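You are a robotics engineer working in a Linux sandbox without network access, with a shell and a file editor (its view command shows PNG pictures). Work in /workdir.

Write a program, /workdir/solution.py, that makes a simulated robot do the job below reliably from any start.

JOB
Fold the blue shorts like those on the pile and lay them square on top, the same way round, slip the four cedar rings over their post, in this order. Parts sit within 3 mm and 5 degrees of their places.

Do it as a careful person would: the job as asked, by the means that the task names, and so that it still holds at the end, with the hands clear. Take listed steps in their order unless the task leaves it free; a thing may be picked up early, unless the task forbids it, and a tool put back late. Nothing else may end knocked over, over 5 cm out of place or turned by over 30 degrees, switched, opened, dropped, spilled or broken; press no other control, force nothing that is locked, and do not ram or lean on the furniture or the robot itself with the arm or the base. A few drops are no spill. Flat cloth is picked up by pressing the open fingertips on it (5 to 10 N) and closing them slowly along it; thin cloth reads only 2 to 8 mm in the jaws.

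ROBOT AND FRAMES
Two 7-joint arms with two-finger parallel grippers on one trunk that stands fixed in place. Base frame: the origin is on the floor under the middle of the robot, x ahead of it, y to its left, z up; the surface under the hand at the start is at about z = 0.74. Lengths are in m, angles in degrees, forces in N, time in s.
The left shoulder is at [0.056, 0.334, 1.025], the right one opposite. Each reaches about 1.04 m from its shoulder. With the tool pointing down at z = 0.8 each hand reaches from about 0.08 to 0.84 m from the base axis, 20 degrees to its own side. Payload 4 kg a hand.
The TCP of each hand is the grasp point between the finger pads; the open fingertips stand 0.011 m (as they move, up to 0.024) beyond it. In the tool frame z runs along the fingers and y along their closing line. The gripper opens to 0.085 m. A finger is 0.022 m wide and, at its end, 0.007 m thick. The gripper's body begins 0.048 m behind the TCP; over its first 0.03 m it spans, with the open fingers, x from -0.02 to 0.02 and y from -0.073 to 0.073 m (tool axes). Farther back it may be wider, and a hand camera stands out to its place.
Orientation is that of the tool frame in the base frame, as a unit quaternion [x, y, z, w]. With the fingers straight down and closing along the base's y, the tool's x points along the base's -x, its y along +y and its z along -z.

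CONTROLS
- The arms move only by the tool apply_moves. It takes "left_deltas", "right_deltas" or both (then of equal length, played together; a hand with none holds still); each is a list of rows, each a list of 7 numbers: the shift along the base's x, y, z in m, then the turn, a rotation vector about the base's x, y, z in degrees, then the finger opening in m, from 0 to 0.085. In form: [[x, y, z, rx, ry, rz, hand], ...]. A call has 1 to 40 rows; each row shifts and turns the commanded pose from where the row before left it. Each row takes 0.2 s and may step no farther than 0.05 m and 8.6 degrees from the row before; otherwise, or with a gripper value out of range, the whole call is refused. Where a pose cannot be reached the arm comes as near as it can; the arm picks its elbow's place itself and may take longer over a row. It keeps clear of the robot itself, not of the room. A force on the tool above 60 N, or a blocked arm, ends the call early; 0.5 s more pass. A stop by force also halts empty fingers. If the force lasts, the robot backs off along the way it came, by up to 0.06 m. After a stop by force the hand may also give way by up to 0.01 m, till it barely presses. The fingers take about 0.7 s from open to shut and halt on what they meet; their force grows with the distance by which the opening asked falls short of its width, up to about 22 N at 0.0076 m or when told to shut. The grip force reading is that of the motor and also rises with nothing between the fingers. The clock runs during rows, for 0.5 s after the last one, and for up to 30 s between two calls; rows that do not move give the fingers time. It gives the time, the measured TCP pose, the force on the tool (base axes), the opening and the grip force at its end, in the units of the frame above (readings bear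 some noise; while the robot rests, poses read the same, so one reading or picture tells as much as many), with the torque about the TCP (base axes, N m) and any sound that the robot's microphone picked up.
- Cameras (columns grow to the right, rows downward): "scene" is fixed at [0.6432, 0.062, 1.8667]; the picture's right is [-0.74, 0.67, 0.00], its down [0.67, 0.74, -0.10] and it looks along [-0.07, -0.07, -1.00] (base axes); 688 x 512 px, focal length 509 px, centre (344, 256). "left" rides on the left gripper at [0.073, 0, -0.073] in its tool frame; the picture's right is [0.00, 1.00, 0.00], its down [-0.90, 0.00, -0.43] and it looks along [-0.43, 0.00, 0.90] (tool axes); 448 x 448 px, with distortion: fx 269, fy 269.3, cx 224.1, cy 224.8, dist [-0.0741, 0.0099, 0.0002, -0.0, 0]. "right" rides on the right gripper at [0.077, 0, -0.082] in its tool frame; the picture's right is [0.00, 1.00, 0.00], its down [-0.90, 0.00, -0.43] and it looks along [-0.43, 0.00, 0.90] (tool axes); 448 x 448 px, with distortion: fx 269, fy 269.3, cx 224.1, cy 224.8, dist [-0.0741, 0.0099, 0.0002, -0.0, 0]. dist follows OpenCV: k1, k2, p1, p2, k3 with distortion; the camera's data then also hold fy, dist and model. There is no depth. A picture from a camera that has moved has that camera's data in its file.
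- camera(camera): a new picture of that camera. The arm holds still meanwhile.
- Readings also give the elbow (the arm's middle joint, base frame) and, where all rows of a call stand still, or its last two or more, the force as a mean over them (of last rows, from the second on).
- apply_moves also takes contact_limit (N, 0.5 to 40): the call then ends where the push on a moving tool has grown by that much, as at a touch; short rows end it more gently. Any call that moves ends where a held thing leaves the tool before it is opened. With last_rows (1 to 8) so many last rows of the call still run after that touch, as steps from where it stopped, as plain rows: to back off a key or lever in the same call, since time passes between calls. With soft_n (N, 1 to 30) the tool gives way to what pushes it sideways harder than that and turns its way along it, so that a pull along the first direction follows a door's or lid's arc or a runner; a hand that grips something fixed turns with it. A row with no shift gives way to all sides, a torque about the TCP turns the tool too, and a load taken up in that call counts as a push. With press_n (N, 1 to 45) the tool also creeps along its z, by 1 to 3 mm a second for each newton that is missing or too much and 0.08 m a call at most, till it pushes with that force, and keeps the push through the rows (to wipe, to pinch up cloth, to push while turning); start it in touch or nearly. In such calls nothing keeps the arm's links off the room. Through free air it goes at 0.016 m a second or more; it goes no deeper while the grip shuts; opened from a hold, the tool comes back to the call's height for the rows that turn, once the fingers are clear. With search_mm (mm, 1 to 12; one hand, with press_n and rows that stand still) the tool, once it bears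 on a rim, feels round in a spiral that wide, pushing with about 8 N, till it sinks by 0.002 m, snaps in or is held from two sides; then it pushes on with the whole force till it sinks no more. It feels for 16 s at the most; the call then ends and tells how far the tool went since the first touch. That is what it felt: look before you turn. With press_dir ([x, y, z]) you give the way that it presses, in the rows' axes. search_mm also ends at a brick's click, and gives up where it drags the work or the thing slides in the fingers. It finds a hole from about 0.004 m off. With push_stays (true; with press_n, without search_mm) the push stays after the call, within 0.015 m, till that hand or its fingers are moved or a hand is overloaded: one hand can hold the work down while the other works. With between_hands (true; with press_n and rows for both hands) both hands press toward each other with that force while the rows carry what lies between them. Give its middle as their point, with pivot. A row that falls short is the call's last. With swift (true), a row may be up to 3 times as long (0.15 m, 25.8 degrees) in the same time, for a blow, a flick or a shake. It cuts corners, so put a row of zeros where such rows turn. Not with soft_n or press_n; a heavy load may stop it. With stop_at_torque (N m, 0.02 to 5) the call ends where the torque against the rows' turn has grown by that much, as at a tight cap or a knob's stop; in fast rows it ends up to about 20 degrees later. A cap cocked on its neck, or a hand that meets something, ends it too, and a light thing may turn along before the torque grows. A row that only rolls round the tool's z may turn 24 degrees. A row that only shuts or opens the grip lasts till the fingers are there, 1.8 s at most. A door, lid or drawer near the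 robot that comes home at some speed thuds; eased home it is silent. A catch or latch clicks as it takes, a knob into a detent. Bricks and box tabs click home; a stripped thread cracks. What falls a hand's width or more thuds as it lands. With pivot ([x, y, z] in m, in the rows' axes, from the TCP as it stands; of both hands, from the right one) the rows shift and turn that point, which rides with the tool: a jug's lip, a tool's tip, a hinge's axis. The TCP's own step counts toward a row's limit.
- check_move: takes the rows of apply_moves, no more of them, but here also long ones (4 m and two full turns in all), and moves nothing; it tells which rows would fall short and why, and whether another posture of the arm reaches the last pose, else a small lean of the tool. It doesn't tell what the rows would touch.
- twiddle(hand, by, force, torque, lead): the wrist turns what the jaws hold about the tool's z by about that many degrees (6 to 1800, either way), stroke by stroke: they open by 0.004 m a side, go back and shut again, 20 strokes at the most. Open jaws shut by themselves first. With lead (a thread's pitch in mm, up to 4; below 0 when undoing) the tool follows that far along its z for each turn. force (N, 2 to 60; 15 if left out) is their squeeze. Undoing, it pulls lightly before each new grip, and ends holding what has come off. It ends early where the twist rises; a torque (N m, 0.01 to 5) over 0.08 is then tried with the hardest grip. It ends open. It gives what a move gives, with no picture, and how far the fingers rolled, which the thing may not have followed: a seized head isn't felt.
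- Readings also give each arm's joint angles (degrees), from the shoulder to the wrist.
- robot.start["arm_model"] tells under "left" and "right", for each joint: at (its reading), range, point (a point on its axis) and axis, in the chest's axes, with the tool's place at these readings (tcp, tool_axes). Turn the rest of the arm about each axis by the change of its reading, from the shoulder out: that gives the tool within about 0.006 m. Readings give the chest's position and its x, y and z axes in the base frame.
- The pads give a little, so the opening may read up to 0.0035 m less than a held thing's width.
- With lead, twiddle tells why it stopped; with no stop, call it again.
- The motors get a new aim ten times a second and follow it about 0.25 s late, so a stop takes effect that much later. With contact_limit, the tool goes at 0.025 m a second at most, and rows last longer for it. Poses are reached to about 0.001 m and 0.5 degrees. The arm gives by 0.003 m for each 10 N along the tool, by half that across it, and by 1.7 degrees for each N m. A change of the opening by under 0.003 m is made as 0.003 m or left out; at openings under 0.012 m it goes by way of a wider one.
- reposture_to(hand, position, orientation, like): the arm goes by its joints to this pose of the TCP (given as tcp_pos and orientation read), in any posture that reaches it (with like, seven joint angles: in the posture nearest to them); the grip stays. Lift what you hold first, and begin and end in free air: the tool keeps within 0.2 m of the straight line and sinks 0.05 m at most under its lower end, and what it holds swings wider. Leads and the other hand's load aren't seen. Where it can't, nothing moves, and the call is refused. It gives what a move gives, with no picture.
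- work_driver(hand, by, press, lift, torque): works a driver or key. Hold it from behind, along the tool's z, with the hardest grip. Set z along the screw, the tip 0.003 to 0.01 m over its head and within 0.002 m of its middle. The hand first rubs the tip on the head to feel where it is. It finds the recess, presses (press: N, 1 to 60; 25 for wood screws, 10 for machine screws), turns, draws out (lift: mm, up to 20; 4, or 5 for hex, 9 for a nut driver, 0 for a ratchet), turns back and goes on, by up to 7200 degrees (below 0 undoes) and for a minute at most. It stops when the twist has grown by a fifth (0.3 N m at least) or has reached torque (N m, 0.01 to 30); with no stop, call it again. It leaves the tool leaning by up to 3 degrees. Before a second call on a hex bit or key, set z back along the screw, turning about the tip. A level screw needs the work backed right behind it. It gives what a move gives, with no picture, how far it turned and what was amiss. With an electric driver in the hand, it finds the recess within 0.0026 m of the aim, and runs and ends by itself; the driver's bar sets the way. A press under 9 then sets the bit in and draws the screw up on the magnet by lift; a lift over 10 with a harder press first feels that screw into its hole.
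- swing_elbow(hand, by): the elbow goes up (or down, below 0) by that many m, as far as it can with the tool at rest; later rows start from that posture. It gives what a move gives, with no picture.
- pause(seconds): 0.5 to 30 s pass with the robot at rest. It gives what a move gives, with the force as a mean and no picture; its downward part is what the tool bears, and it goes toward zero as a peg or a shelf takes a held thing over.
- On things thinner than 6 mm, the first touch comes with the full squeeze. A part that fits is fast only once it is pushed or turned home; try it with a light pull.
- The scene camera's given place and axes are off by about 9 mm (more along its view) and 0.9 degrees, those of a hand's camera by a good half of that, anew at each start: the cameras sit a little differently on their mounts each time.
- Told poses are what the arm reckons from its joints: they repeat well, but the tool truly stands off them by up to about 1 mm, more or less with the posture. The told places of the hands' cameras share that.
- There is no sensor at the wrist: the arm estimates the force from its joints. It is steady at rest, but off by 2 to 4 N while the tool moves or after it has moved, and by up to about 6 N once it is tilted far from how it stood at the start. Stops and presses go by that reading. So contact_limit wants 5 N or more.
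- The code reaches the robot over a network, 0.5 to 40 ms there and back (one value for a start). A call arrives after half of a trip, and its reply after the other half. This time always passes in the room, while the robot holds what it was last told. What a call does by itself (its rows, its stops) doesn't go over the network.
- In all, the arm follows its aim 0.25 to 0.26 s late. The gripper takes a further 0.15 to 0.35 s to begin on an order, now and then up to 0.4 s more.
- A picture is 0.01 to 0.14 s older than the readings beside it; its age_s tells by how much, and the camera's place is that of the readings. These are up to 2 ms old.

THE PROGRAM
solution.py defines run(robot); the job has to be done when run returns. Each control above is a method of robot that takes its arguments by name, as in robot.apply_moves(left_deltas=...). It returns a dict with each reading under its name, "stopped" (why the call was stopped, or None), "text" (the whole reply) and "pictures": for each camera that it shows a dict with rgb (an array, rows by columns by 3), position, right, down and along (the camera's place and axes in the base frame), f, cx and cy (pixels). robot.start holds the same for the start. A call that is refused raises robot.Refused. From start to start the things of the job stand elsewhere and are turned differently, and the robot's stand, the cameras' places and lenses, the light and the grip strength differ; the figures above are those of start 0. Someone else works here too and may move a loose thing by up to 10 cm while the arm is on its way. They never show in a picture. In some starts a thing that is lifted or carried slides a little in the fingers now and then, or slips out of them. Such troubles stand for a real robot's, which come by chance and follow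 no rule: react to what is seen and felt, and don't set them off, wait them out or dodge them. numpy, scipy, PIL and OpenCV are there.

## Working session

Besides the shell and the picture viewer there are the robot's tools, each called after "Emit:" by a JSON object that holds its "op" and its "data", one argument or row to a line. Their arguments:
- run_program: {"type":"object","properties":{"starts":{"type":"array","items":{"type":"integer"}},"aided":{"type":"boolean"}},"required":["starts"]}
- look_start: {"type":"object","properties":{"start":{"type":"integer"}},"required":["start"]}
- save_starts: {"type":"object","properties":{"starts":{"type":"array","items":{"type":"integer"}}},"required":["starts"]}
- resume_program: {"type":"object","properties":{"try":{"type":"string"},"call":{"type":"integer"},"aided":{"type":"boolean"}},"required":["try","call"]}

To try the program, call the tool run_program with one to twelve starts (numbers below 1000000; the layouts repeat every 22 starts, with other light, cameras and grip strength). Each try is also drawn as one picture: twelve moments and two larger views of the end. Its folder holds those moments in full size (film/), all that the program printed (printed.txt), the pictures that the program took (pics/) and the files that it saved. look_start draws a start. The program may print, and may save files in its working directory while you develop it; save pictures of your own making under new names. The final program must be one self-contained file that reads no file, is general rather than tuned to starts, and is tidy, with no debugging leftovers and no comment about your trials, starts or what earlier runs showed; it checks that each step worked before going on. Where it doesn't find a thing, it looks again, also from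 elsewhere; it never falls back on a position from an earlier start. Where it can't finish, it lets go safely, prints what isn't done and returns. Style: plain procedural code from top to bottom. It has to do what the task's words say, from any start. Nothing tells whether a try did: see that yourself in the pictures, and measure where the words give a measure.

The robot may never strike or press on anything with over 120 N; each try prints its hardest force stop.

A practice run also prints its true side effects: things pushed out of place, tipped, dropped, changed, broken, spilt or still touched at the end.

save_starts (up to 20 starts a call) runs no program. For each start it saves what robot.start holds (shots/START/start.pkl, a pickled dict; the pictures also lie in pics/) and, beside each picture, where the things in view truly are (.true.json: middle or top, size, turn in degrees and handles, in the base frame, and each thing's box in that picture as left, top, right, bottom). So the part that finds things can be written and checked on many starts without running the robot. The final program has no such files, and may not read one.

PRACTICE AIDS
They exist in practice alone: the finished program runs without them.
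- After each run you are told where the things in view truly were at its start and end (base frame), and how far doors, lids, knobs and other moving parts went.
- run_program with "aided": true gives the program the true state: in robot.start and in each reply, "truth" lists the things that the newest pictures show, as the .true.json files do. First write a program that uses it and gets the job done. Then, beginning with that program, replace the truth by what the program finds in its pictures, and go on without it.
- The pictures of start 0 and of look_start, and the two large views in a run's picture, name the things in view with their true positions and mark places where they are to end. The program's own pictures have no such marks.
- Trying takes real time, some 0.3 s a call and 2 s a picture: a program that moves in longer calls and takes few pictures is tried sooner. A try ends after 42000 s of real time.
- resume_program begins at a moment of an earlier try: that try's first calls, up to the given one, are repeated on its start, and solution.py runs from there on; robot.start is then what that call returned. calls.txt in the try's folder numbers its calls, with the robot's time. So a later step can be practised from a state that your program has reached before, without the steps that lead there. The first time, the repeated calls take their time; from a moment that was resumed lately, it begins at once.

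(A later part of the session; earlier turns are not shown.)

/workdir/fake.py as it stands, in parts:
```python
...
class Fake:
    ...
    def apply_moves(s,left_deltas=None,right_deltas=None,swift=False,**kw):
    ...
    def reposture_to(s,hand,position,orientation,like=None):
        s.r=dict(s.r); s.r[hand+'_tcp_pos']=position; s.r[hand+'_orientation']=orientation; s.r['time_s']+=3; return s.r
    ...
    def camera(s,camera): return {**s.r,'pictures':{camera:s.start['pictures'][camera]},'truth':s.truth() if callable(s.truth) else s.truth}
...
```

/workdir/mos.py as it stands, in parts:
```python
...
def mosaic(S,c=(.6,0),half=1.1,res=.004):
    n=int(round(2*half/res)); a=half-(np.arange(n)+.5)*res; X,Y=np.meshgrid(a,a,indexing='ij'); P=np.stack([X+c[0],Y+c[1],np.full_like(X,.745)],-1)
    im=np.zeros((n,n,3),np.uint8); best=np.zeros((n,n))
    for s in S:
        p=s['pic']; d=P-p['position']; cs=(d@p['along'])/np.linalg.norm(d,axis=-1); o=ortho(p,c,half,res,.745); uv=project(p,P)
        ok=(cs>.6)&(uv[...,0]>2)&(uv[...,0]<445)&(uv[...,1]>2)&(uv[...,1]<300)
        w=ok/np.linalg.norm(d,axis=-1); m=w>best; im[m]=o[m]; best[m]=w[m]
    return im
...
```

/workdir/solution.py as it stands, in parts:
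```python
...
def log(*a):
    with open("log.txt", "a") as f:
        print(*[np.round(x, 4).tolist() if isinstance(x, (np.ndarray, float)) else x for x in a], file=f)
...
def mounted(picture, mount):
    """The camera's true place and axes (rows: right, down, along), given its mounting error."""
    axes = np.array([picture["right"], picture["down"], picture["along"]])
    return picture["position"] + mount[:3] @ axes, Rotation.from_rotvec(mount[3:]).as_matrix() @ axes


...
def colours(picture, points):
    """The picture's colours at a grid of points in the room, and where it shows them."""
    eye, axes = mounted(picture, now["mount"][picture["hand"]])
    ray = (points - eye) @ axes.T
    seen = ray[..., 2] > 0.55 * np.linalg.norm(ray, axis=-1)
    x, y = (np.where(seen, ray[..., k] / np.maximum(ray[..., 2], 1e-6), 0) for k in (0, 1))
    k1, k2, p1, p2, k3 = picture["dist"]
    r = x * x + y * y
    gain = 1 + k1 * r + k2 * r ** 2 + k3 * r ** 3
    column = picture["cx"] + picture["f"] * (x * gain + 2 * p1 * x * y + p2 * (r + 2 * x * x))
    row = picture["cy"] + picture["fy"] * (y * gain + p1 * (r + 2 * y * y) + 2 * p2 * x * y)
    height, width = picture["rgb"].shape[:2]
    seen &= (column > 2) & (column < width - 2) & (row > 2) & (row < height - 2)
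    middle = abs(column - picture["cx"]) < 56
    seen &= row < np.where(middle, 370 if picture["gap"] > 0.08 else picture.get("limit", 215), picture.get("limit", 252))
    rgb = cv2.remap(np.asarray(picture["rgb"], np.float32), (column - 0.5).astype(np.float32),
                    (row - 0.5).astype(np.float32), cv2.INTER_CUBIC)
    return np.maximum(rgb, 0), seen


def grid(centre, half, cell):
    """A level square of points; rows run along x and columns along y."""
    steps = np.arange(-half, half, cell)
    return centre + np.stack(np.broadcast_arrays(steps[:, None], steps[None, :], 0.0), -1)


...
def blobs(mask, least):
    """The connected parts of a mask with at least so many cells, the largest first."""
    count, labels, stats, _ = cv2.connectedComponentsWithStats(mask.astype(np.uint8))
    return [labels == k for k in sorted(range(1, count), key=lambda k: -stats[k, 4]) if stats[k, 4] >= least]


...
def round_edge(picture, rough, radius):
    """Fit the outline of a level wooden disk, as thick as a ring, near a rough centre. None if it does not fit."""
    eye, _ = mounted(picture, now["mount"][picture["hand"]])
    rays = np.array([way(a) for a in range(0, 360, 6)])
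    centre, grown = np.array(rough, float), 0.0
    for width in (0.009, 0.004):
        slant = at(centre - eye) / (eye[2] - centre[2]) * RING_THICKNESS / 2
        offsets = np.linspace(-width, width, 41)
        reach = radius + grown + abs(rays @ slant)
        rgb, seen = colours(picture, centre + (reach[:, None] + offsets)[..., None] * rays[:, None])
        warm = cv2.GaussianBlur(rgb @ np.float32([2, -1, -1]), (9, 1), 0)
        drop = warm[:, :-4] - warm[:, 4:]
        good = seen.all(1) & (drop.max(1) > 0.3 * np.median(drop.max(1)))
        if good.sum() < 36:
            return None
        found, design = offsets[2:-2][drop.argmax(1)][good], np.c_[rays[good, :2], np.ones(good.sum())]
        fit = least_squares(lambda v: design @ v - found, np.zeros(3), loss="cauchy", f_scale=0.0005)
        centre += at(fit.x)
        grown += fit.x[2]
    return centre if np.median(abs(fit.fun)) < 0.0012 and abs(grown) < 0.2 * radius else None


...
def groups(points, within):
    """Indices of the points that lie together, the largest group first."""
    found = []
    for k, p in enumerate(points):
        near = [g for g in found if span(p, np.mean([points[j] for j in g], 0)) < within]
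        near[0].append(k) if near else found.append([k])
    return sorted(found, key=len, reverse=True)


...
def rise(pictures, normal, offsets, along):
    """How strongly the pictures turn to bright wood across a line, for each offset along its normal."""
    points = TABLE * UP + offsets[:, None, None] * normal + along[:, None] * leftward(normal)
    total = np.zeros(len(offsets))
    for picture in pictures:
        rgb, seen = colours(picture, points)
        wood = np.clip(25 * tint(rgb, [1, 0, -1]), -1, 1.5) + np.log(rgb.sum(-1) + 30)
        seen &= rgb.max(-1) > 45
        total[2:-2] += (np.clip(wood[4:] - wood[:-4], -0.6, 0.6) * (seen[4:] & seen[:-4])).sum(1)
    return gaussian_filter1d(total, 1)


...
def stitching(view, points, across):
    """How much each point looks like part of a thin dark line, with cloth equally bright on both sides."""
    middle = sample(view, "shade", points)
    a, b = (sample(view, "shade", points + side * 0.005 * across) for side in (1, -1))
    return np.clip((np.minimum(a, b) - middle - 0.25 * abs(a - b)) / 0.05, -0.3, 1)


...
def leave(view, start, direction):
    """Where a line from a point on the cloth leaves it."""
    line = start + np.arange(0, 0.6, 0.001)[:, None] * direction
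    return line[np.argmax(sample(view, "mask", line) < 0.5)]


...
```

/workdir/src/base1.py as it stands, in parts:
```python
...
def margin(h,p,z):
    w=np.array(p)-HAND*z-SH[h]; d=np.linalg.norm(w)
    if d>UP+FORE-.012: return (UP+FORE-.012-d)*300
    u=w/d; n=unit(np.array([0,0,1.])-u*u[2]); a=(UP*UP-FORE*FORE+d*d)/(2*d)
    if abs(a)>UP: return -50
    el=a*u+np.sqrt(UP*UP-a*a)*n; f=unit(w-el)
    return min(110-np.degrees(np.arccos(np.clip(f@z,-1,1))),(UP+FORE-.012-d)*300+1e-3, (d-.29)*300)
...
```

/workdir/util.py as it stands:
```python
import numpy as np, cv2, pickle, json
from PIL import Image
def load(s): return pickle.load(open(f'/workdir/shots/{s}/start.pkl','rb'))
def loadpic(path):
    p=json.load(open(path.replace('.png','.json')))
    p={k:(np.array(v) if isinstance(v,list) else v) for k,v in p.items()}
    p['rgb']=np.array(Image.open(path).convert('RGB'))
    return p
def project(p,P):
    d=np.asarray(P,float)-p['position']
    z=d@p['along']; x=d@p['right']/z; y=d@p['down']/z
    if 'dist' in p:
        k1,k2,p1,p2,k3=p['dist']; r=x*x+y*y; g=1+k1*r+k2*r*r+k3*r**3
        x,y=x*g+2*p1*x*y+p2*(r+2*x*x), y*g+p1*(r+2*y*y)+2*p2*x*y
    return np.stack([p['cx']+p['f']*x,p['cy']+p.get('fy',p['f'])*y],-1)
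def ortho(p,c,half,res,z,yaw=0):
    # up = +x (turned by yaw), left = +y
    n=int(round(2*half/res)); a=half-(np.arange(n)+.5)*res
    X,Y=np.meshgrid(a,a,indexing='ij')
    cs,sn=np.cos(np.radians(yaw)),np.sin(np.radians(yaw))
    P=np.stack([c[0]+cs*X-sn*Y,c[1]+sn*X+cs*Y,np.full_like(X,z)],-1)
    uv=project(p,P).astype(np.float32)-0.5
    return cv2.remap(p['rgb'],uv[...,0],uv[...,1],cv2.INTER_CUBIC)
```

View /workdir/v/a.png

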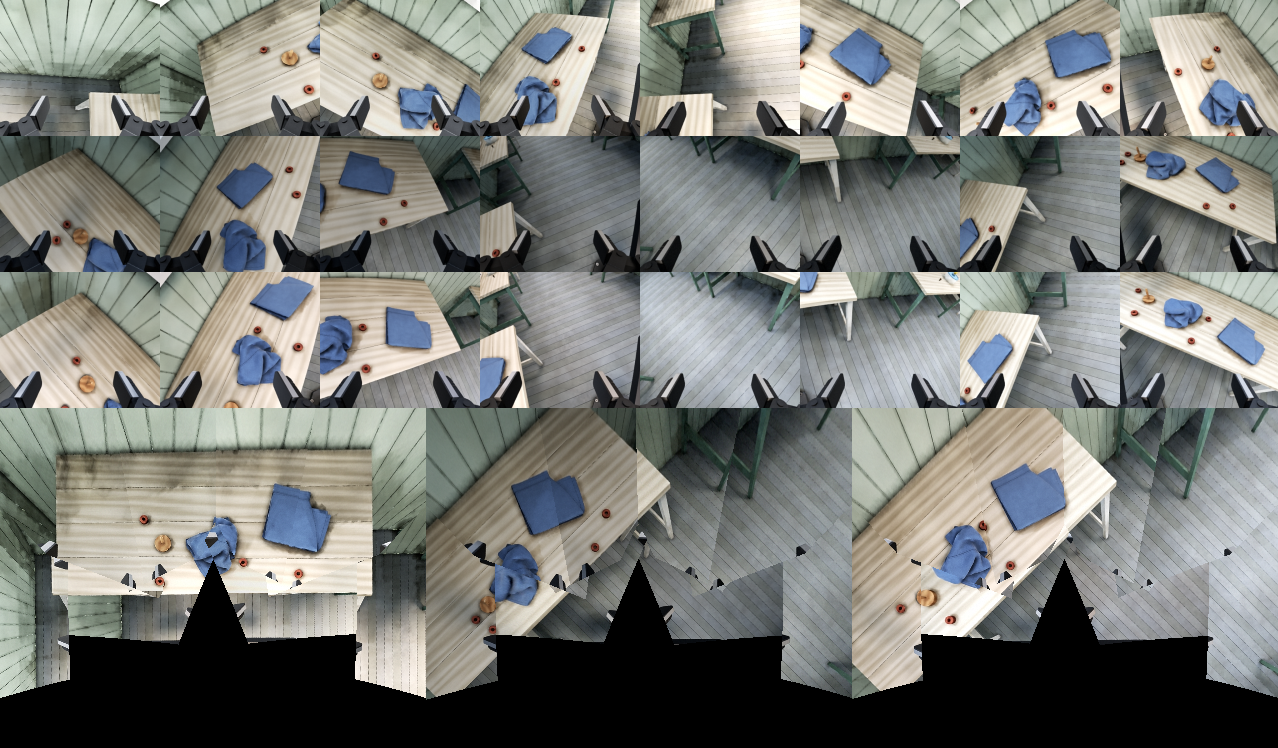

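```bash
cd /workdir; python - <<'E'
from util import *
import collections
c=collections.Counter()
for s in range(24):
    st=load(s)
    for n,p in st['pictures'].items(): c[(n,p.get('model'),p['rgb'].shape,round(p['f']/20)*20,len(p.get('dist',[])))]+=1
for k,v in sorted(c.items(),key=str): print(k,v)
print(st['arm_model']['left'].keys(), st['arm_model']['left'].get('point'))
E
grep -h "travel" runs/016_start13/log.txt | head -3 | cut -c1-250; grep -h "AFTER" runs/016_start13/log.txt | cut -c1-600; grep -h "^TRUTH" runs/016_start0/log.txt | head -1| cut -c1-1200; grep -i "blue shorts" runs/015_start77/printed.txt | head -3 | cut -c1-600
```

```text
('left', 'radial', (448, 448, 3), 260, 5) 24
('right', 'radial', (448, 448, 3), 260, 5) 24
('scene', None, (512, 688, 3), 360, 0) 1
('scene', None, (512, 688, 3), 440, 0) 1
('scene', None, (512, 688, 3), 460, 0) 1
('scene', None, (512, 688, 3), 480, 0) 1
('scene', None, (512, 688, 3), 500, 0) 2
('scene', None, (512, 688, 3), 520, 0) 1
('scene', None, (512, 688, 3), 540, 0) 3
('scene', None, (512, 688, 3), 560, 0) 2
('scene', None, (512, 688, 3), 580, 0) 4
('scene', None, (512, 688, 3), 600, 0) 1
('scene', None, (512, 688, 3), 620, 0) 1
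('scene', None, (512, 688, 3), 640, 0) 2
('scene', None, (512, 688, 3), 660, 0) 1
('scene', None, (512, 688, 3), 700, 0) 3
dict_keys(['at', 'range', 'point', 'axis', 'slides', 'tcp', 'tool_axes']) [[0.06, 0.33, -0.1284], [0.0604, 0.3354, 0.0], [0.1162, 0.3381, 0.2029], [0.1684, 0.329, 0.4066], [0.3412, 0.2161, 0.3768], [0.4306, 0.1614, 0.3613], [0.4305, 0.1612, 0.1938]]
 travel t=7.9 real=19 l:[0.388, 0.565, 1.025] F[-0.5, 0.5, 1.0] g0.0851 q[-35, 14, 1, 94, 0, 72, 1] [-35, 14, 0, 94, 0, 72, 0] 
 travel t=15.3 real=36 r:[0.392, -0.563, 1.025] F[0.1, -0.3, 1.7] g0.0851 q[-34, 15, 2, 93, -1, 72, 1] [-35, 14, 0, 94, 0, 72, 0] 
 travel t=20.1 real=46 l:[0.282, 0.685, 1.144] F[1.5, 1.9, 1.8] g0.0851 q[-37, -11, 0, 116, 43, 45, -80] [-36, -12, 0, 117, 43, 46, -82] 
AFTER [{'name': 'ring post', 'centre': [0.263, 0.916, 0.782], 'size': [0.084, 0.084, 0.085], 'yaw': -98.0, 'tilt': 0, 'foot_top_z': [0.74, 0.825]}, {'name': 'cedar ring', 'centre': [0.262, 0.917, 0.763], 'size': [0.042, 0.042, 0.015], 'yaw': -143.0, 'tilt': 0, 'foot_top_z': [0.756, 0.771]}]
AFTER [{'name': 'ring post', 'centre': [0.263, 0.916, 0.782], 'size': [0.084, 0.084, 0.085], 'yaw': -98.0, 'tilt': 0, 'foot_top_z': [0.74, 0.825]}, {'name': 'cedar ring', 'centre': [0.262, 0.917, 0.763], 'size': [0.042, 0.042, 0.015], 'yaw': -143.0, 'tilt': 0, 'foot_top_z': [0.756, 0.771]}, {'name': 'cedar ring', 'centre': [0.263, 0.916, 0.778], 'size': [0.042, 0.042, 0.015], 'yaw': 99.0, 'tilt': 0, 'foot_top_z': [0.771, 0.786]}]
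TRUTH [{'name': 'blue shorts', 'centre': [0.654, -0.004, 0.766], 'corners': [[0.495, 0.033, 0.751], [0.649, -0.12, 0.772], [0.803, -0.076, 0.745], [0.684, 0.139, 0.75]], 'top_z': 0.82, 'own_corners': [[0.682, 0.072, 0.741], [0.689, -0.104, 0.741], [0.649, 0.007, 0.761], [0.679, 0.017, 0.768]], 'lies_open': 0.21, 'neck': [0.695, 0.068, 0.764]}, {'name': 'ring post', 'centre': [0.663, 0.256, 0.782], 'size': [0.084, 0.084, 0.085], 'yaw': 16.0, 'tilt': 0, 'foot_top_z': [0.74, 0.825]}, {'name': 'cedar ring', 'centre': [0.472, 0.262, 0.747], 'size': [0.042, 0.042, 0.015], 'yaw': 90.0, 'tilt': 0, 'foot_top_z': [0.74, 0.755]}, {'name': 'cedar ring', 'centre': [0.623, 0.261, 0.851], 'size': [0.042, 0.042, 0.015], 'yaw': 35.0, 'tilt': 0, 'foot_top_z': [0.843, 0.858]}, {'name': 'cedar ring', 'centre': [0.578, -0.149, 0.747], 'size': [0.042, 0.042, 0.015], 'yaw': -119.0, 'tilt': 0, 'foot_top_z': [0.74, 0.755]}, {'name': 'cedar ring', 'centre': [0.522, -0.428, 0.747], 'size': [0.042, 0.042, 0.015], 'yaw': 6.0, 'tilt': 0, 'foot_top_z': [0.74, 0.755]}]
```

```bash
cd /workdir; cat > src/m.py <<'E'
"""Fold the shorts like those on the pile, lay them on top, then slip the cedar rings over their post."""
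import cv2
import numpy as np
from scipy.ndimage import gaussian_filter1d
from scipy.optimize import least_squares
from scipy.spatial.transform import Rotation

UP = np.array([0.0, 0.0, 1.0])
HANDS = ("left", "right")
SIDE = {"left": 1, "right": -1}
UPPER_ARM, FOREARM, WRIST = 0.4208, 0.3143, 0.3095
OPEN, HOVER = 0.085, 0.16
TABLE, TABLE_LENGTH, TABLE_DEPTH = 0.74, 1.6, 0.72
RING_RADIUS, RING_THICKNESS, POST_RADIUS, POST_HEIGHT = 0.021, 0.015, 0.042, 0.085
WAIST, LENGTH, FOLDED_LENGTH, FOLDED_WIDTH, PILE_HEIGHT = 0.356, 0.46, 0.26, 0.29, 0.032
# Outlines as (ahead, to the right): the shorts folded once, from the waist, and twice, from the cross fold.
HALVED = np.array([(0, 0), (0.28, 0), (0.46, 0.03), (0.46, 0.285), (0.26, 0.27), (0.04, 0.186), (0, 0.182)])
FOLDED = np.array([(0, 0), (0.26, 0), (0.258, 0.184), (0.221, 0.186), (0.19, 0.204), (0.191, 0.278),
                   (0.178, 0.28), (0.178, 0.294), (0.04, 0.282), (0, 0.272)])
CELL = 0.002
now = {}


# ---------------------------------------------------------------- geometry

def unit(v):
    return v / np.maximum(np.linalg.norm(v, axis=-1, keepdims=True), 1e-9)


def way(degrees):
    angle = np.radians(degrees)
    return np.stack([np.cos(angle), np.sin(angle), 0 * angle], -1)


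def heading(v):
    return np.degrees(np.arctan2(v[..., 1], v[..., 0]))


def wrap(degrees):
    return (degrees + 180) % 360 - 180


def at(p, z=0.0):
    return p * [1, 1, 0] + z * UP


def leftward(v):
    return np.cross(UP, v)


def dot(a, b):
    return (a * b).sum(-1)


def span(a, b):
    return np.linalg.norm(at(a - b), axis=-1)


def over(value, limit):
    return np.maximum(value - limit, 0)


def frame(z, x):
    z = unit(z)
    x = unit(x - z * (x @ z))
    return Rotation.from_matrix(np.stack([x, np.cross(z, x), z], 1))


def turn(axis, degrees):
    return Rotation.from_rotvec(unit(np.asarray(axis, float)) * np.radians(degrees))


def depth_in(points, origin, ahead, lengthwise, leftwise):
    """How deep points lie in a level rectangle, given by its ranges ahead of and to the left of an origin."""
    a, b = dot(points - origin, ahead), dot(points - origin, leftward(ahead))
    return over(np.min([a - lengthwise[0], lengthwise[1] - a, b - leftwise[0], leftwise[1] - b], 0), 0)


# ---------------------------------------------------------------- arms

def shoulder(hand):
    return now["shoulder"][hand]


def other(hand):
    return "right" if hand == "left" else "left"


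def nearest(*points):
    return min(HANDS, key=lambda hand: max(span(p, shoulder(hand)) for p in points))


def position(hand):
    return np.array(now["reading"][hand + "_tcp_pos"])


def orientation(hand):
    return Rotation.from_quat(now["reading"][hand + "_orientation"])


def gap(hand):
    return now["reading"][hand + "_finger_gap"]


def elbow_for(wrist):
    """The raised elbow for a wrist, both measured from the shoulder."""
    reach = np.clip(np.linalg.norm(wrist, axis=-1, keepdims=True), 0.2, UPPER_ARM + FOREARM - 0.001)
    along = unit(wrist)
    base = (UPPER_ARM ** 2 - FOREARM ** 2 + reach ** 2) / (2 * reach)
    return base * along + np.sqrt(UPPER_ARM ** 2 - base ** 2) * unit(UP - along * along[..., 2:])


def slack(hand, p, rotation):
    """How far (m) a pose of the tool is inside the arm's limits."""
    z = rotation.apply(UP)
    wrist = p - WRIST * z - shoulder(hand)
    reach = np.linalg.norm(wrist)
    bend = np.degrees(np.arccos(np.clip(unit(wrist - elbow_for(wrist)) @ z, -1, 1)))
    return min(UPPER_ARM + FOREARM - 0.012 - reach, reach - 0.29, (110 - bend) / 300)


def posture(hand, p, rotation):
    """Joint angles for a pose, with the elbow up."""
    wrist = p - WRIST * rotation.apply(UP) - shoulder(hand)
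    upper, fore = unit(elbow_for(wrist)), unit(wrist - elbow_for(wrist))
    bend = np.degrees(np.arccos(upper @ fore))
    upper_frame = frame(upper, fore)
    hand_frame = (upper_frame * turn([0, 1, 0], bend)).inv() * rotation * turn(UP, 180)
    angles = []
    for joint in (upper_frame, hand_frame):
        a, b, c = joint.as_euler("ZYZ", degrees=True)
        angles.append((wrap(a + 180), -b, wrap(c + 180)) if abs(c if joint is upper_frame else a) > 90 else (a, b, c))
    (a, b, c), (d, e, f) = angles
    return [float(q) for q in (-SIDE[hand] * a, b, SIDE[hand] * c, bend, SIDE[hand] * d, e, SIDE[hand] * f)]


def lean_needed(hand, p, rotation, axis, most=110):
    """The least turn of the tool about an axis with which the arm reaches p."""
    options = []
    for lean in range(0, most + 1, 2):
        options.append((slack(hand, p, turn(axis, lean) * rotation), lean))
        if options[-1][0] > 0:
            break
    return max(options)[1]


def reaching(hand, p, rotation):
    """The rotation, tipped away from the shoulder as far as the reach needs."""
    axis = np.cross(rotation.apply(UP), p - shoulder(hand))
    return turn(axis, lean_needed(hand, p, rotation, axis)) * rotation


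def upright(yaw):
    """Fingers straight down, with the camera on the side of this heading."""
    return frame(-UP, way(yaw))


def level(hand, p, closing, least=0):
    """Fingers that close level along a direction, the camera outward, leaning as far as the reach needs."""
    toward = leftward(closing) * (1 if leftward(closing) @ (p - shoulder(hand)) >= 0 else -1)
    axis, rotation = -leftward(toward), upright(heading(toward))
    return turn(axis, max(least, lean_needed(hand, p, rotation, axis, 64))) * rotation


def lean_of(rotation):
    return np.degrees(np.arccos(np.clip(-rotation.apply(UP)[2], -1, 1)))


def yaw_of(rotation):
    return heading((turn(np.cross(rotation.apply(UP), -UP), lean_of(rotation)) * rotation).apply([1, 0, 0]))


def outward(hand, p):
    return heading(p - shoulder(hand))


def tip_length(opening):
    """How far the fingertips stand beyond the TCP."""
    return 0.024 - 0.93 * (0.057 - np.sqrt(0.057 ** 2 - (opening / 2 - 0.005) ** 2))


def tip_offset(rotation, opening):
    """From the TCP to the lowest point of the fingertips, midway between them."""
    x, _, z = rotation.as_matrix().T
    return z * tip_length(opening) - x * 0.010 * np.clip(4 * x[2], -1, 1)


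def hangs_below(rotation, opening):
    """How far the lowest of fingertips, knuckles and camera lies under the TCP."""
    parts = [(0.011, opening / 2 + 0.007, tip_length(opening)), (0.02, 0.063 + 0.12 * opening, -0.048)]
    corners = [(sx * x, sy * y, z) for x, y, z in parts for sx in (1, -1) for sy in (1, -1)]
    return -rotation.apply(corners + [(0.11, 0.03, -0.065), (0.11, -0.03, -0.065)])[:, 2].min()


def move(ways, step=0.048, **options):
    """Play waypoints (position, rotation, opening, least rows) for one or both hands. None keeps a value."""
    last = {h: (position(h), orientation(h), now["opening"][h]) for h in ways}
    rows = {h: [] for h in ways}
    for points in zip(*ways.values()):
        count, steps = 1, {}
        for h, point in zip(ways, points):
            point = (*point, None, None, None)
            goal = [old if new is None else new for old, new in zip(last[h], point)]
            shift, roll = goal[0] - last[h][0], (goal[1] * last[h][1].inv()).as_rotvec(degrees=True)
            count = max(count, np.linalg.norm(shift) / step, np.linalg.norm(roll) / 8.4, point[3] or 1)
            steps[h], last[h] = (shift, roll, last[h][2], goal[2]), goal
        count = int(np.ceil(count))
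        for h, (shift, roll, first, final) in steps.items():
            for opening in np.linspace(first, final, count + 1)[1:]:
                rows[h].append([float(v) for v in (*shift / count, *roll / count, opening)])
    for first in range(0, len(rows[h]), 40):
        part = {h: rows[h][first:first + 40] for h in ways}
        now["reading"] = now["robot"].apply_moves(**{h + "_deltas": part[h] for h in ways}, **options)
        now["opening"].update({h: part[h][-1][6] for h in ways})
        if now["reading"]["stopped"]:
            return False
    return True


def go(hand, p=None, rotation=None, opening=None, rows=None, **options):
    return move({hand: [(p, rotation, opening, rows)]}, **options)


def rise(hand):
    """Take an empty hand straight up to where it can travel, and open it."""
    p = at(position(hand), max(position(hand)[2], TABLE + HOVER))
    if p[2] > position(hand)[2] + 0.025 or now["opening"][hand] < OPEN:
        go(hand, p, reaching(hand, p, orientation(hand)), OPEN)


def travel(hand, p, rotation):
    """Bring an empty hand through free air to a pose, in the usual posture."""
    robot = now["robot"]
    rise(hand)
    try:
        now["reading"] = robot.reposture_to(hand=hand, position=[float(v) for v in p],
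                                            orientation=[float(v) for v in rotation.as_quat()],
                                            like=posture(hand, p, rotation))
    except robot.Refused:
        go(hand, p, rotation)
    return np.linalg.norm(position(hand) - p) < 0.01


def rest(hand):
    p = shoulder(hand) + 0.40 * way(35 * SIDE[hand])
    if np.linalg.norm(position(hand) - p) > 0.01:
        travel(hand, p, upright(35 * SIDE[hand]))


def begin(robot):
    start = robot.start
    now.update(robot=robot, reading=start, opening={}, shoulder={}, mount={c: np.zeros(6) for c in start["pictures"]})
    for hand in HANDS:
        now["shoulder"][hand] = np.add(start["chest position"], start["arm_model"][hand]["point"][1])
        now["opening"][hand] = OPEN
E
cat > src/p.py <<'E'


# ---------------------------------------------------------------- pictures

def photo(hand):
    return dict(now["robot"].camera(camera=hand)["pictures"][hand], camera=hand, gap=gap(hand))


def glance(hand, target, height, roll=0, above=15):
    """A picture of a point from as nearly overhead as the arm can, with the point so far above the picture's middle."""
    toward = way(outward(hand, target))
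    for slant in np.radians(np.arange(0, 66, 3)):
        eye = target + height * (UP - np.tan(slant) * toward)
        rotation = turn(target - eye, -roll) * frame(target - eye, toward) * turn([0, 1, 0], 25.6 - above)
        p = eye - rotation.apply([0.075, 0, -0.078])
        if slack(hand, p, rotation) > 0.005:
            break
    rise(hand)
    rest(other(hand))
    travel(hand, p, rotation)
    return photo(hand)


def mounted(picture, mount=None):
    """The camera's true place and axes (rows: right, down, along), given its mounting error."""
    mount = now["mount"][picture["camera"]] if mount is None else mount
    axes = np.array([picture["right"], picture["down"], picture["along"]])
    return picture["position"] + mount[:3] @ axes, Rotation.from_rotvec(mount[3:]).as_matrix() @ axes


def colours(picture, points, fingers=True):
    """The picture's colours at a grid of points in the room, and where it shows them."""
    eye, axes = mounted(picture)
    ray = (points - eye) @ axes.T
    seen = ray[..., 2] > 0.55 * np.linalg.norm(ray, axis=-1)
    x, y = (np.where(seen, ray[..., k] / np.maximum(ray[..., 2], 1e-6), 0) for k in (0, 1))
    k1, k2, p1, p2, k3 = picture.get("dist", np.zeros(5))
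    r = x * x + y * y
    gain = 1 + k1 * r + k2 * r ** 2 + k3 * r ** 3
    column = picture["cx"] + picture["f"] * (x * gain + 2 * p1 * x * y + p2 * (r + 2 * x * x))
    row = picture["cy"] + picture.get("fy", picture["f"]) * (y * gain + p1 * (r + 2 * y * y) + 2 * p2 * x * y)
    height, width = picture["rgb"].shape[:2]
    seen &= (column > 2) & (column < width - 2) & (row > 2) & (row < height - 2)
    if fingers and picture["camera"] in HANDS:
        between = abs(column - picture["cx"]) < 52
        seen &= row < (np.where(between, 355, 245) if picture["gap"] > 0.08 else 215)
    rgb = cv2.remap(np.asarray(picture["rgb"], np.float32), (column - 0.5).astype(np.float32),
                    (row - 0.5).astype(np.float32), cv2.INTER_CUBIC)
    return np.maximum(rgb, 0), seen


def grid(centre, half, cell):
    """A level square of points; rows run along x and columns along y."""
    steps = np.arange(-half, half, cell)
    return centre + np.stack(np.broadcast_arrays(steps[:, None], steps[None, :], 0.0), -1)


def tint(rgb, weights):
    return rgb @ np.float32(weights) / (rgb.sum(-1) + 20)


def blue(rgb):
    return tint(cv2.GaussianBlur(rgb, (0, 0), 0.7), [-1, 0, 1]) > 0.075


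def disk(radius, cell):
    size = 2 * int(round(radius / cell)) + 1
    return cv2.getStructuringElement(cv2.MORPH_ELLIPSE, (size, size))


def opened(mask, radius, cell):
    return cv2.morphologyEx(mask.astype(np.uint8), cv2.MORPH_OPEN, disk(radius, cell)) > 0


def closed(mask, radius, cell):
    return cv2.morphologyEx(mask.astype(np.uint8), cv2.MORPH_CLOSE, disk(radius, cell)) > 0


def blobs(mask, least):
    """The connected parts of a mask with at least so many cells, the largest first."""
    count, labels, stats, _ = cv2.connectedComponentsWithStats(mask.astype(np.uint8))
    return [labels == k for k in sorted(range(1, count), key=lambda k: -stats[k, 4]) if stats[k, 4] >= least]


# ---------------------------------------------------------------- seeing rings and post

def round_edge(picture, rough, radius, fingers=True):
    """Fit the outline of a level wooden disk, as thick as a ring, near a rough centre. None if it does not fit."""
    eye, _ = mounted(picture)
    rays = way(np.arange(0, 360, 6))
    centre, grown = np.array(rough, float), 0.0
    for width in (0.009, 0.004):
        slant = at(centre - eye) / (eye[2] - centre[2]) * RING_THICKNESS / 2
        offsets = np.linspace(-width, width, 41)
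        reach = radius + grown + abs(rays @ slant)
        rgb, seen = colours(picture, centre + (reach[:, None] + offsets)[..., None] * rays[:, None], fingers)
        warm = cv2.GaussianBlur(rgb @ np.float32([2, -1, -1]), (9, 1), 0)
        drop = warm[:, :-4] - warm[:, 4:]
        good = seen.all(1) & (drop.max(1) > 0.3 * np.median(drop.max(1)))
        if good.sum() < 36:
            return None
        found, design = offsets[2:-2][drop.argmax(1)][good], np.c_[rays[good, :2], np.ones(good.sum())]
        fit = least_squares(lambda v: design @ v - found, np.zeros(3), loss="cauchy", f_scale=0.0005)
        centre += at(fit.x)
        grown += fit.x[2]
    return centre if np.median(abs(fit.fun)) < 0.0012 and abs(grown) < 0.2 * radius else None


def wooden_things(picture, centre, half):
    """The loose rings and the posts that a picture shows on the table around a point."""
    points = grid(at(centre, TABLE + RING_THICKNESS / 2), half, CELL)
    rgb, seen = colours(picture, points)
    seen &= off_table(points, -0.01) == 0
    if not seen.any():
        return {"ring": [], "post": []}
    rgb = cv2.GaussianBlur(rgb, (0, 0), 1)
    warm, red = tint(rgb, [1, 0, -1]), tint(rgb, [1, -2, 1])
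    wood = seen & (warm > np.percentile(warm[seen], 70) + 0.07) & (warm > 0.08)
    posts = [round_edge(picture, points[blob].mean(0), POST_RADIUS)
             for blob in blobs(opened(closed(wood, 0.006, CELL), 0.03, CELL), 1)]
    rings = [round_edge(picture, points[blob].mean(0), RING_RADIUS)
             for blob in blobs(opened(closed(wood & (red > 0.08), 0.012, CELL), 0.012, CELL), 1)]
    posts = [p for p in posts if p is not None]
    return {"ring": [r for r in rings if r is not None and all(span(r, p) > 0.058 for p in posts)], "post": posts}


def groups(points, within):
    """Indices of the points that lie together, the largest group first."""
    found = []
    for k, p in enumerate(points):
        near = [g for g in found if span(p, np.mean([points[j] for j in g], 0)) < within]
        near[0].append(k) if near else found.append([k])
    return sorted(found, key=len, reverse=True)


def calibrate(hand, target):
    """Look at a ring in several ways, and find the mounting error with which all sightings fall on one spot."""
    sightings = []
    for height, roll, above in ((0.42, -40, -10), (0.26, -75, 10), (0.26, 0, 30), (0.26, 0, -12), (0.26, 75, 10), (0.42, 40, 25)):
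        picture = glance(hand, target, height, roll, above)
        eye, axes = mounted(picture)
        for found in wooden_things(picture, target, 0.3).values():
            sightings += [(picture, axes @ (p - eye)) for p in found]

    def spots(mount):
        rays = [(eye, ray @ axes) for picture, ray in sightings for eye, axes in [mounted(picture, mount)]]
        return np.array([eye + ray * (TABLE + RING_THICKNESS / 2 - eye[2]) / ray[2] for eye, ray in rays])

    def misses(mount):
        points = spots(mount)[:, :2]
        apart = [(points[g] - np.average(points[g], 0, weights[g] ** 2)) * weights[g, None] for g in same]
        return np.concatenate([np.concatenate(apart).ravel(), mount / [0.005, 0.005, 0.015, 0.008, 0.008, 0.008]])

    weights = np.array([1 / (0.0002 + 0.002 * ray @ ray) for _, ray in sightings])
    same = [g for g in groups(spots(now["mount"][hand]), 0.035) if len(g) > 1]
    if not same or len(same[0]) < 4:
        return False
    rough = least_squares(misses, np.zeros(6), loss="soft_l1", x_scale=0.005).x
    now["mount"][hand] = least_squares(misses, rough, loss="cauchy", f_scale=2, x_scale=0.005).x
    return True
E
cat > src/c.py <<'E'


# ---------------------------------------------------------------- seeing the cloth

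def sample(view, name, points):
    cells = np.atleast_2d((points[..., :2] - view["points"][0, 0, :2]) / CELL).astype(np.float32)
    return cv2.remap(view[name].astype(np.float32), cells[..., 1], cells[..., 0], cv2.INTER_LINEAR,
                     borderMode=cv2.BORDER_REPLICATE).reshape(points.shape[:-1])


def evenly(points, step):
    """Evenly spaced points round a closed line."""
    points = np.vstack([points, points[:1]])
    run = np.r_[0, np.cumsum(np.linalg.norm(np.diff(points, axis=0), axis=1))]
    return np.stack([np.interp(np.arange(0, run[-1], step), run, column) for column in points.T], 1)


def read_cloth(points, rgb, part):
    """What later steps want to know of a piece of cloth; its edge runs anticlockwise."""
    contour = max(cv2.findContours(part.astype(np.uint8), cv2.RETR_EXTERNAL, cv2.CHAIN_APPROX_NONE)[0], key=len)
    mask = cv2.fillPoly(np.zeros(part.shape, np.uint8), [contour], 1)
    edge = gaussian_filter1d(points[contour[:, 0, 1], contour[:, 0, 0]], 1, axis=0, mode="wrap")
    edge = edge if np.cross(edge, np.roll(edge, -1, 0))[:, 2].sum() > 0 else edge[::-1]
    distance = cv2.distanceTransform(1 - mask, cv2.DIST_L2, 5) - cv2.distanceTransform(mask, cv2.DIST_L2, 5)
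    return dict(points=points, rgb=rgb, mask=mask, edge=evenly(edge, CELL), middle=points[mask > 0].mean(0),
                area=mask.sum() * CELL ** 2, distance=cv2.GaussianBlur(distance, (0, 0), 1) * CELL,
                shade=np.log(cv2.GaussianBlur(rgb.sum(-1), (0, 0), 0.5) + 20))


def look(centre, height=0.55, thickness=0.005, pile=False):
    """The cloth near a point, pieced together from as many pictures as it needs. The pile is left out unless asked for."""
    points = grid(at(centre, TABLE + thickness), 0.6, CELL)
    rgb, known, cloth = np.zeros(points.shape, np.float32), np.zeros(points.shape[:2], bool), np.zeros(points.shape[:2], bool)
    target = centre
    for attempt in range(5):
        picture = glance(nearest(target), at(target, TABLE), height)
        colour, seen = colours(picture, points)
        fresh = seen & ~known
        found = blue(colour) & blue(colours(picture, at(points, TABLE + 0.002))[0]) & (off_table(points, -0.03) == 0)
        if not pile:
            eye, _ = mounted(picture)
            behind = points + (eye - points) * (PILE_HEIGHT - thickness) / (eye[2] - TABLE - thickness)
            found &= (on_pile(points, 0.012) == 0) & (on_pile(behind, 0.012) == 0)
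        rgb[fresh], cloth[fresh], known = colour[fresh], found[fresh], known | seen
        parts = blobs(opened(cloth, 0.004, CELL), 0.008 / CELL ** 2)
        if not parts:
            return None
        part = min(parts, key=lambda part: span(points[part], centre).min()) if pile else parts[0]
        unseen = blobs((cv2.dilate(part.astype(np.uint8), disk(0.006, CELL)) > 0) & ~known, 20)
        if not unseen:
            break
        target = points[unseen[0]].mean(0)
    return read_cloth(points, rgb, part)


def placed(shape, origin, ahead):
    return origin + shape[:, :1] * ahead - shape[:, 1:] * leftward(ahead)


def fit_shape(view, shape, headings):
    """Where an outline fits the cloth best: its origin, its direction, and how far the two edges lie apart."""
    rim = evenly(shape, 0.01)
    fits = []
    for angle in headings:
        origin = view["middle"] - placed(rim, 0, way(angle)).mean(0)
        fits.append(least_squares(lambda v: sample(view, "distance", placed(rim, at(v), way(v[2] * 300))),
                                  [*origin[:2], angle / 300], loss="soft_l1", f_scale=0.004, jac=lambda v: np.stack(
                [(sample(view, "distance", placed(rim, at(v + d), way((v + d)[2] * 300)))
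                  - sample(view, "distance", placed(rim, at(v - d), way((v - d)[2] * 300)))) / 0.002 for d in np.eye(3) * 0.001], 1)))
    best = min(fits, key=lambda fit: fit.cost).x
    origin, ahead = at(best, TABLE), way(best[2] * 300)
    apart = span(view["edge"][::3, None], placed(evenly(shape, 0.004), origin, ahead))
    return origin, ahead, max(apart.min(0).max(), apart.min(1).max())


def bends(edge, reach):
    """How sharply the edge turns at each point: above zero at corners, below in notches."""
    n = int(reach / CELL)
    before, after = edge - np.roll(edge, n, 0), np.roll(edge, -n, 0) - edge
    return np.degrees(np.arctan2(np.cross(before, after)[:, 2], dot(before, after)))


def inwards(edge):
    return unit(leftward(np.roll(edge, -12, 0) - np.roll(edge, 12, 0)))


def corners(view):
    """Points a little inside each corner of the cloth."""
    edge = view["edge"]
    sharp = gaussian_filter1d(bends(edge, 0.025), 2, mode="wrap")
    peaks = (sharp > 35) & (sharp >= np.max([np.roll(sharp, k) for k in range(-15, 16)], 0)) & (on_pile(edge, 0.03) == 0)
    return (edge + 0.024 * inwards(edge))[peaks]


def leave(view, start, direction):
    """Where a line from a point on the cloth leaves it."""
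    line = start + np.arange(0, 0.6, 0.001)[:, None] * direction
    return line[np.argmax(sample(view, "distance", line) > 0)]


def stitching(view, points, across):
    """How much each point looks like part of a thin dark line, with cloth equally bright on both sides."""
    middle = sample(view, "shade", points)
    a, b = (sample(view, "shade", points + side * 0.005 * across) for side in (1, -1))
    return np.clip((np.minimum(a, b) - middle - 0.25 * abs(a - b)) / 0.05, -0.3, 1)


def find_band(view):
    """The indices of the longest stretch of the edge that has the waistband's seam behind it."""
    edge, depths = view["edge"], np.arange(0.03, 0.062, 0.001)
    inward = inwards(edge)[:, None]
    gain = stitching(view, gaussian_filter1d(edge, 4, axis=0, mode="wrap")[:, None] + depths[:, None] * inward, inward)
    gain -= 0.35 + (abs(bends(edge, 0.025)) > 35)[:, None]
    rows = np.arange(len(depths))
    source = np.clip(rows + np.array([[0], [-1], [1]]), 0, len(depths) - 1)
    total, begun, best = np.zeros(len(depths)), np.zeros(len(depths), int), (15, 0, 0)
    for k in range(len(edge) + len(edge) // 3):
        options = total[source] - np.array([[0], [0.25], [0.25]])
        begun = np.where(options.max(0) > 0, begun[source[options.argmax(0), rows]], k)
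        total = np.maximum(options.max(0), 0) + gain[k % len(edge)]
        best = max(best, (total.max(), begun[total.argmax()], k))
    return np.arange(best[1], best[2])


def find_waist(view):
    """The waist's middle, the way of the middle seam from there, and the edge from the middle to each end. Or None."""
    edge, band = view["edge"], find_band(view)
    if len(band) == 0:
        return None
    near = np.arange(band[0] - 25, band[-1] + 25) % len(edge)
    inward = heading(gaussian_filter1d(inwards(edge), 8, axis=0, mode="wrap")[near])
    angles = np.arange(-24, 24.1, 1.5)
    scores = np.array([stitching(view, edge[near, None] + np.arange(0.05, 0.17, CELL)[:, None] * down, leftward(down)).mean(1)
                       for down in way(inward + angles[:, None])[:, :, None]])
    if scores.max() < 0.45:
        return None
    angle, k = np.unravel_index(scores.argmax(), scores.shape)
    down, halves = way(inward[k] + angles[angle]), []
    for sense in (1, -1):
        run = edge[(near[k] + sense * np.arange(int(0.6 * WAIST / CELL))) % len(edge)]
        along = unit(run[45] - run[0])
        halves.append(run[:((run - run[0]) @ (along - 1.2 * sense * leftward(along)) + 1e-3).argmax() + 1][:int(0.52 * WAIST / CELL)])
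    return edge[near[k]], down, halves


def find_legs(view, middle, down):
    """The inner corners of both hems, left and right of the middle seam, if the legs lie flat. Or None."""
    edge = view["edge"]
    along, across = (edge - middle) @ down, (edge - middle) @ leftward(down)
    crotch = np.argmin(along + 2 * abs(across) + (along < 0.2))
    if along[crotch] > LENGTH - 0.03 or abs(across[crotch]) > 0.07:
        return None
    found = []
    for side in (1, -1):
        run = (crotch + side * np.arange(130)) % len(edge)
        corner = run[np.argmax(along[run] - side * across[run])]
        hem = unit(edge[(corner + side * 50) % len(edge)] - edge[corner])
        if not LENGTH - 0.05 < along[corner] < LENGTH + 0.03 or hem @ leftward(down) * side < 0.8:
            return None
        found.append(edge[corner])
    apart = found[0] - found[1]
    return found if apart @ leftward(down) < 0.14 and abs(apart @ down) < 0.035 else None
E
cat > src/s.py <<'E'


# ---------------------------------------------------------------- the table and what is on it

def brightening(pictures, normal, offsets, along):
    """How strongly the pictures turn to bright wood across a line, for each offset along its normal."""
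    points = TABLE * UP + offsets[:, None, None] * normal + along[:, None] * leftward(normal)
    total = np.zeros(len(offsets))
    for picture in pictures:
        rgb, seen = colours(picture, points)
        wood = np.clip(25 * tint(rgb, [1, 0, -1]), -1, 1.5) + np.log(rgb.sum(-1) + 30)
        seen &= (rgb.max(-1) > 45) & ~blue(rgb)
        total[2:-2] += (np.clip(wood[4:] - wood[:-4], -0.6, 0.6) * (seen[4:] & seen[:-4])).sum(1)
    return gaussian_filter1d(total, 1)


def find_table(pictures):
    """The middle of the table's front edge and the direction into the table."""
    offsets, angles = np.arange(0.3, 0.65, 0.004), np.arange(-70, 70.1, 1.0)
    scores = np.array([brightening(pictures, way(a), offsets, np.arange(-0.7, 0.7, 0.02)) for a in angles])
    best = np.unravel_index(scores.argmax(), scores.shape)
    ahead, front = way(angles[best[0]]), offsets[best[1]]
    middles, depths = np.arange(-0.45, 0.45, 0.004), front + np.arange(0.02, TABLE_DEPTH, 0.02)
    right = brightening(pictures, leftward(ahead), middles - TABLE_LENGTH / 2, -depths)
    left = brightening(pictures, -leftward(ahead), -middles[::-1] - TABLE_LENGTH / 2, depths)[::-1]
    return at(front * ahead + middles[(left + right).argmax()] * leftward(ahead), TABLE), ahead


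def on_table(depth, along):
    """The point so far into the table and so far to the left of its middle."""
    front, ahead = now["table"]
    return front + np.multiply.outer(depth, ahead) + np.multiply.outer(along, leftward(ahead))


def off_table(points, margin):
    """How far points lie outside the table top, shrunk by a margin."""
    front, ahead = now["table"]
    depth, along = dot(points - front, ahead), dot(points - front, leftward(ahead))
    return over(abs(depth - TABLE_DEPTH / 2), TABLE_DEPTH / 2 - margin) + over(abs(along), TABLE_LENGTH / 2 - margin)


def on_pile(points, margin):
    return depth_in(points, *now["pile"], (-margin, FOLDED_LENGTH + margin), (-FOLDED_WIDTH - margin, margin))


def scan(depth=0.3, shift=0.0):
    """Pictures along the whole table."""
    pictures = []
    for along in (0.57, 0.19, -0.19, -0.57):
        target = on_table(depth, along + shift)
        hand = nearest(target)
        pictures.append(glance(hand, target, 0.52, np.clip(wrap(heading(now["table"][1]) - outward(hand, target)), -60, 60)))
    return pictures


def list_things(pictures):
    """The loose rings and the post in the pictures, each at the place given by the nearest of them."""
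    things = []
    found = [wooden_things(picture, on_table(TABLE_DEPTH / 2, 0), 0.85) for picture in pictures]
    for kind in ("post", "ring"):
        seen = sorted(((span(p, picture["position"]), k, p) for k, picture in enumerate(pictures) for p in found[k][kind]),
                      key=lambda s: s[:2])
        for group in groups([s[2] for s in seen], 0.036):
            place = seen[group[0]][2]
            if all(span(place, t["place"]) > 0.07 for t in things if t["kind"] == "post"):
                things.append({"kind": kind, "place": place})
    return things


def every(kind):
    return [thing for thing in now["things"] if thing["kind"] == kind]


def find_things(pictures=()):
    """Find the post and the rings that are not yet on it, looking again from elsewhere while some are missing."""
    pictures = list(pictures)
    for depth, shift in ((0.3, 0), (0.14, 0.1), (0.48, -0.1), (None, None)):
        now["things"] = list_things(pictures)
        if len(every("post")) == 1 and len(every("ring")) >= 4 - now["threaded"]:
            return True
        if depth:
            pictures += scan(depth, shift)
    return False


def find_blue(pictures):
    """The middles of the blue things on the table, the largest first."""
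    points = grid(on_table(TABLE_DEPTH / 2, 0) + 0.015 * UP, 0.9, 0.006)
    votes = np.zeros(points.shape[:2])
    for picture in pictures:
        rgb, seen = colours(picture, points)
        votes += seen * np.where(blue(rgb), 1, -1.1)
    return [points[part].mean(0) for part in blobs(opened((votes > 0) & (off_table(points, 0) == 0), 0.03, 0.006), 300)]


def survey():
    """Find the table, the rings, the post, the pile and the shorts, and calibrate both hands' cameras."""
    pictures = [dict(picture, camera=name, gap=OPEN) for name, picture in now["robot"].start["pictures"].items()]
    now.update(table=find_table(pictures), threaded=0)
    views = scan()
    now["table"] = find_table(pictures + views)
    if not find_things(views):
        return False
    for hand in HANDS[::-1]:
        rings = sorted(every("ring"), key=lambda ring: abs(span(ring["place"], shoulder(hand)) - 0.55))
        if not any(calibrate(hand, ring["place"]) for ring in rings):
            return False
    now["table"] = find_table(pictures + views)
    find_things(views)
    places = find_blue(views)[:2]
    if len(places) < 2:
        places = find_blue(scan(0.4, 0.1))[:2]
    views = [view for view in (look(place, 0.45, PILE_HEIGHT - 0.004, pile=True) for place in places) if view]
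    if len(views) < 2:
        return False
    fits = [fit_shape(view, FOLDED, range(0, 360, 45)) for view in views]
    k = np.argmin([fit[2] for fit in fits])
    now.update(pile=fits[k][:2], shorts=views[1 - k]["middle"])
    return fits[k][2] < 0.03
E
```

```text
(no output)
```

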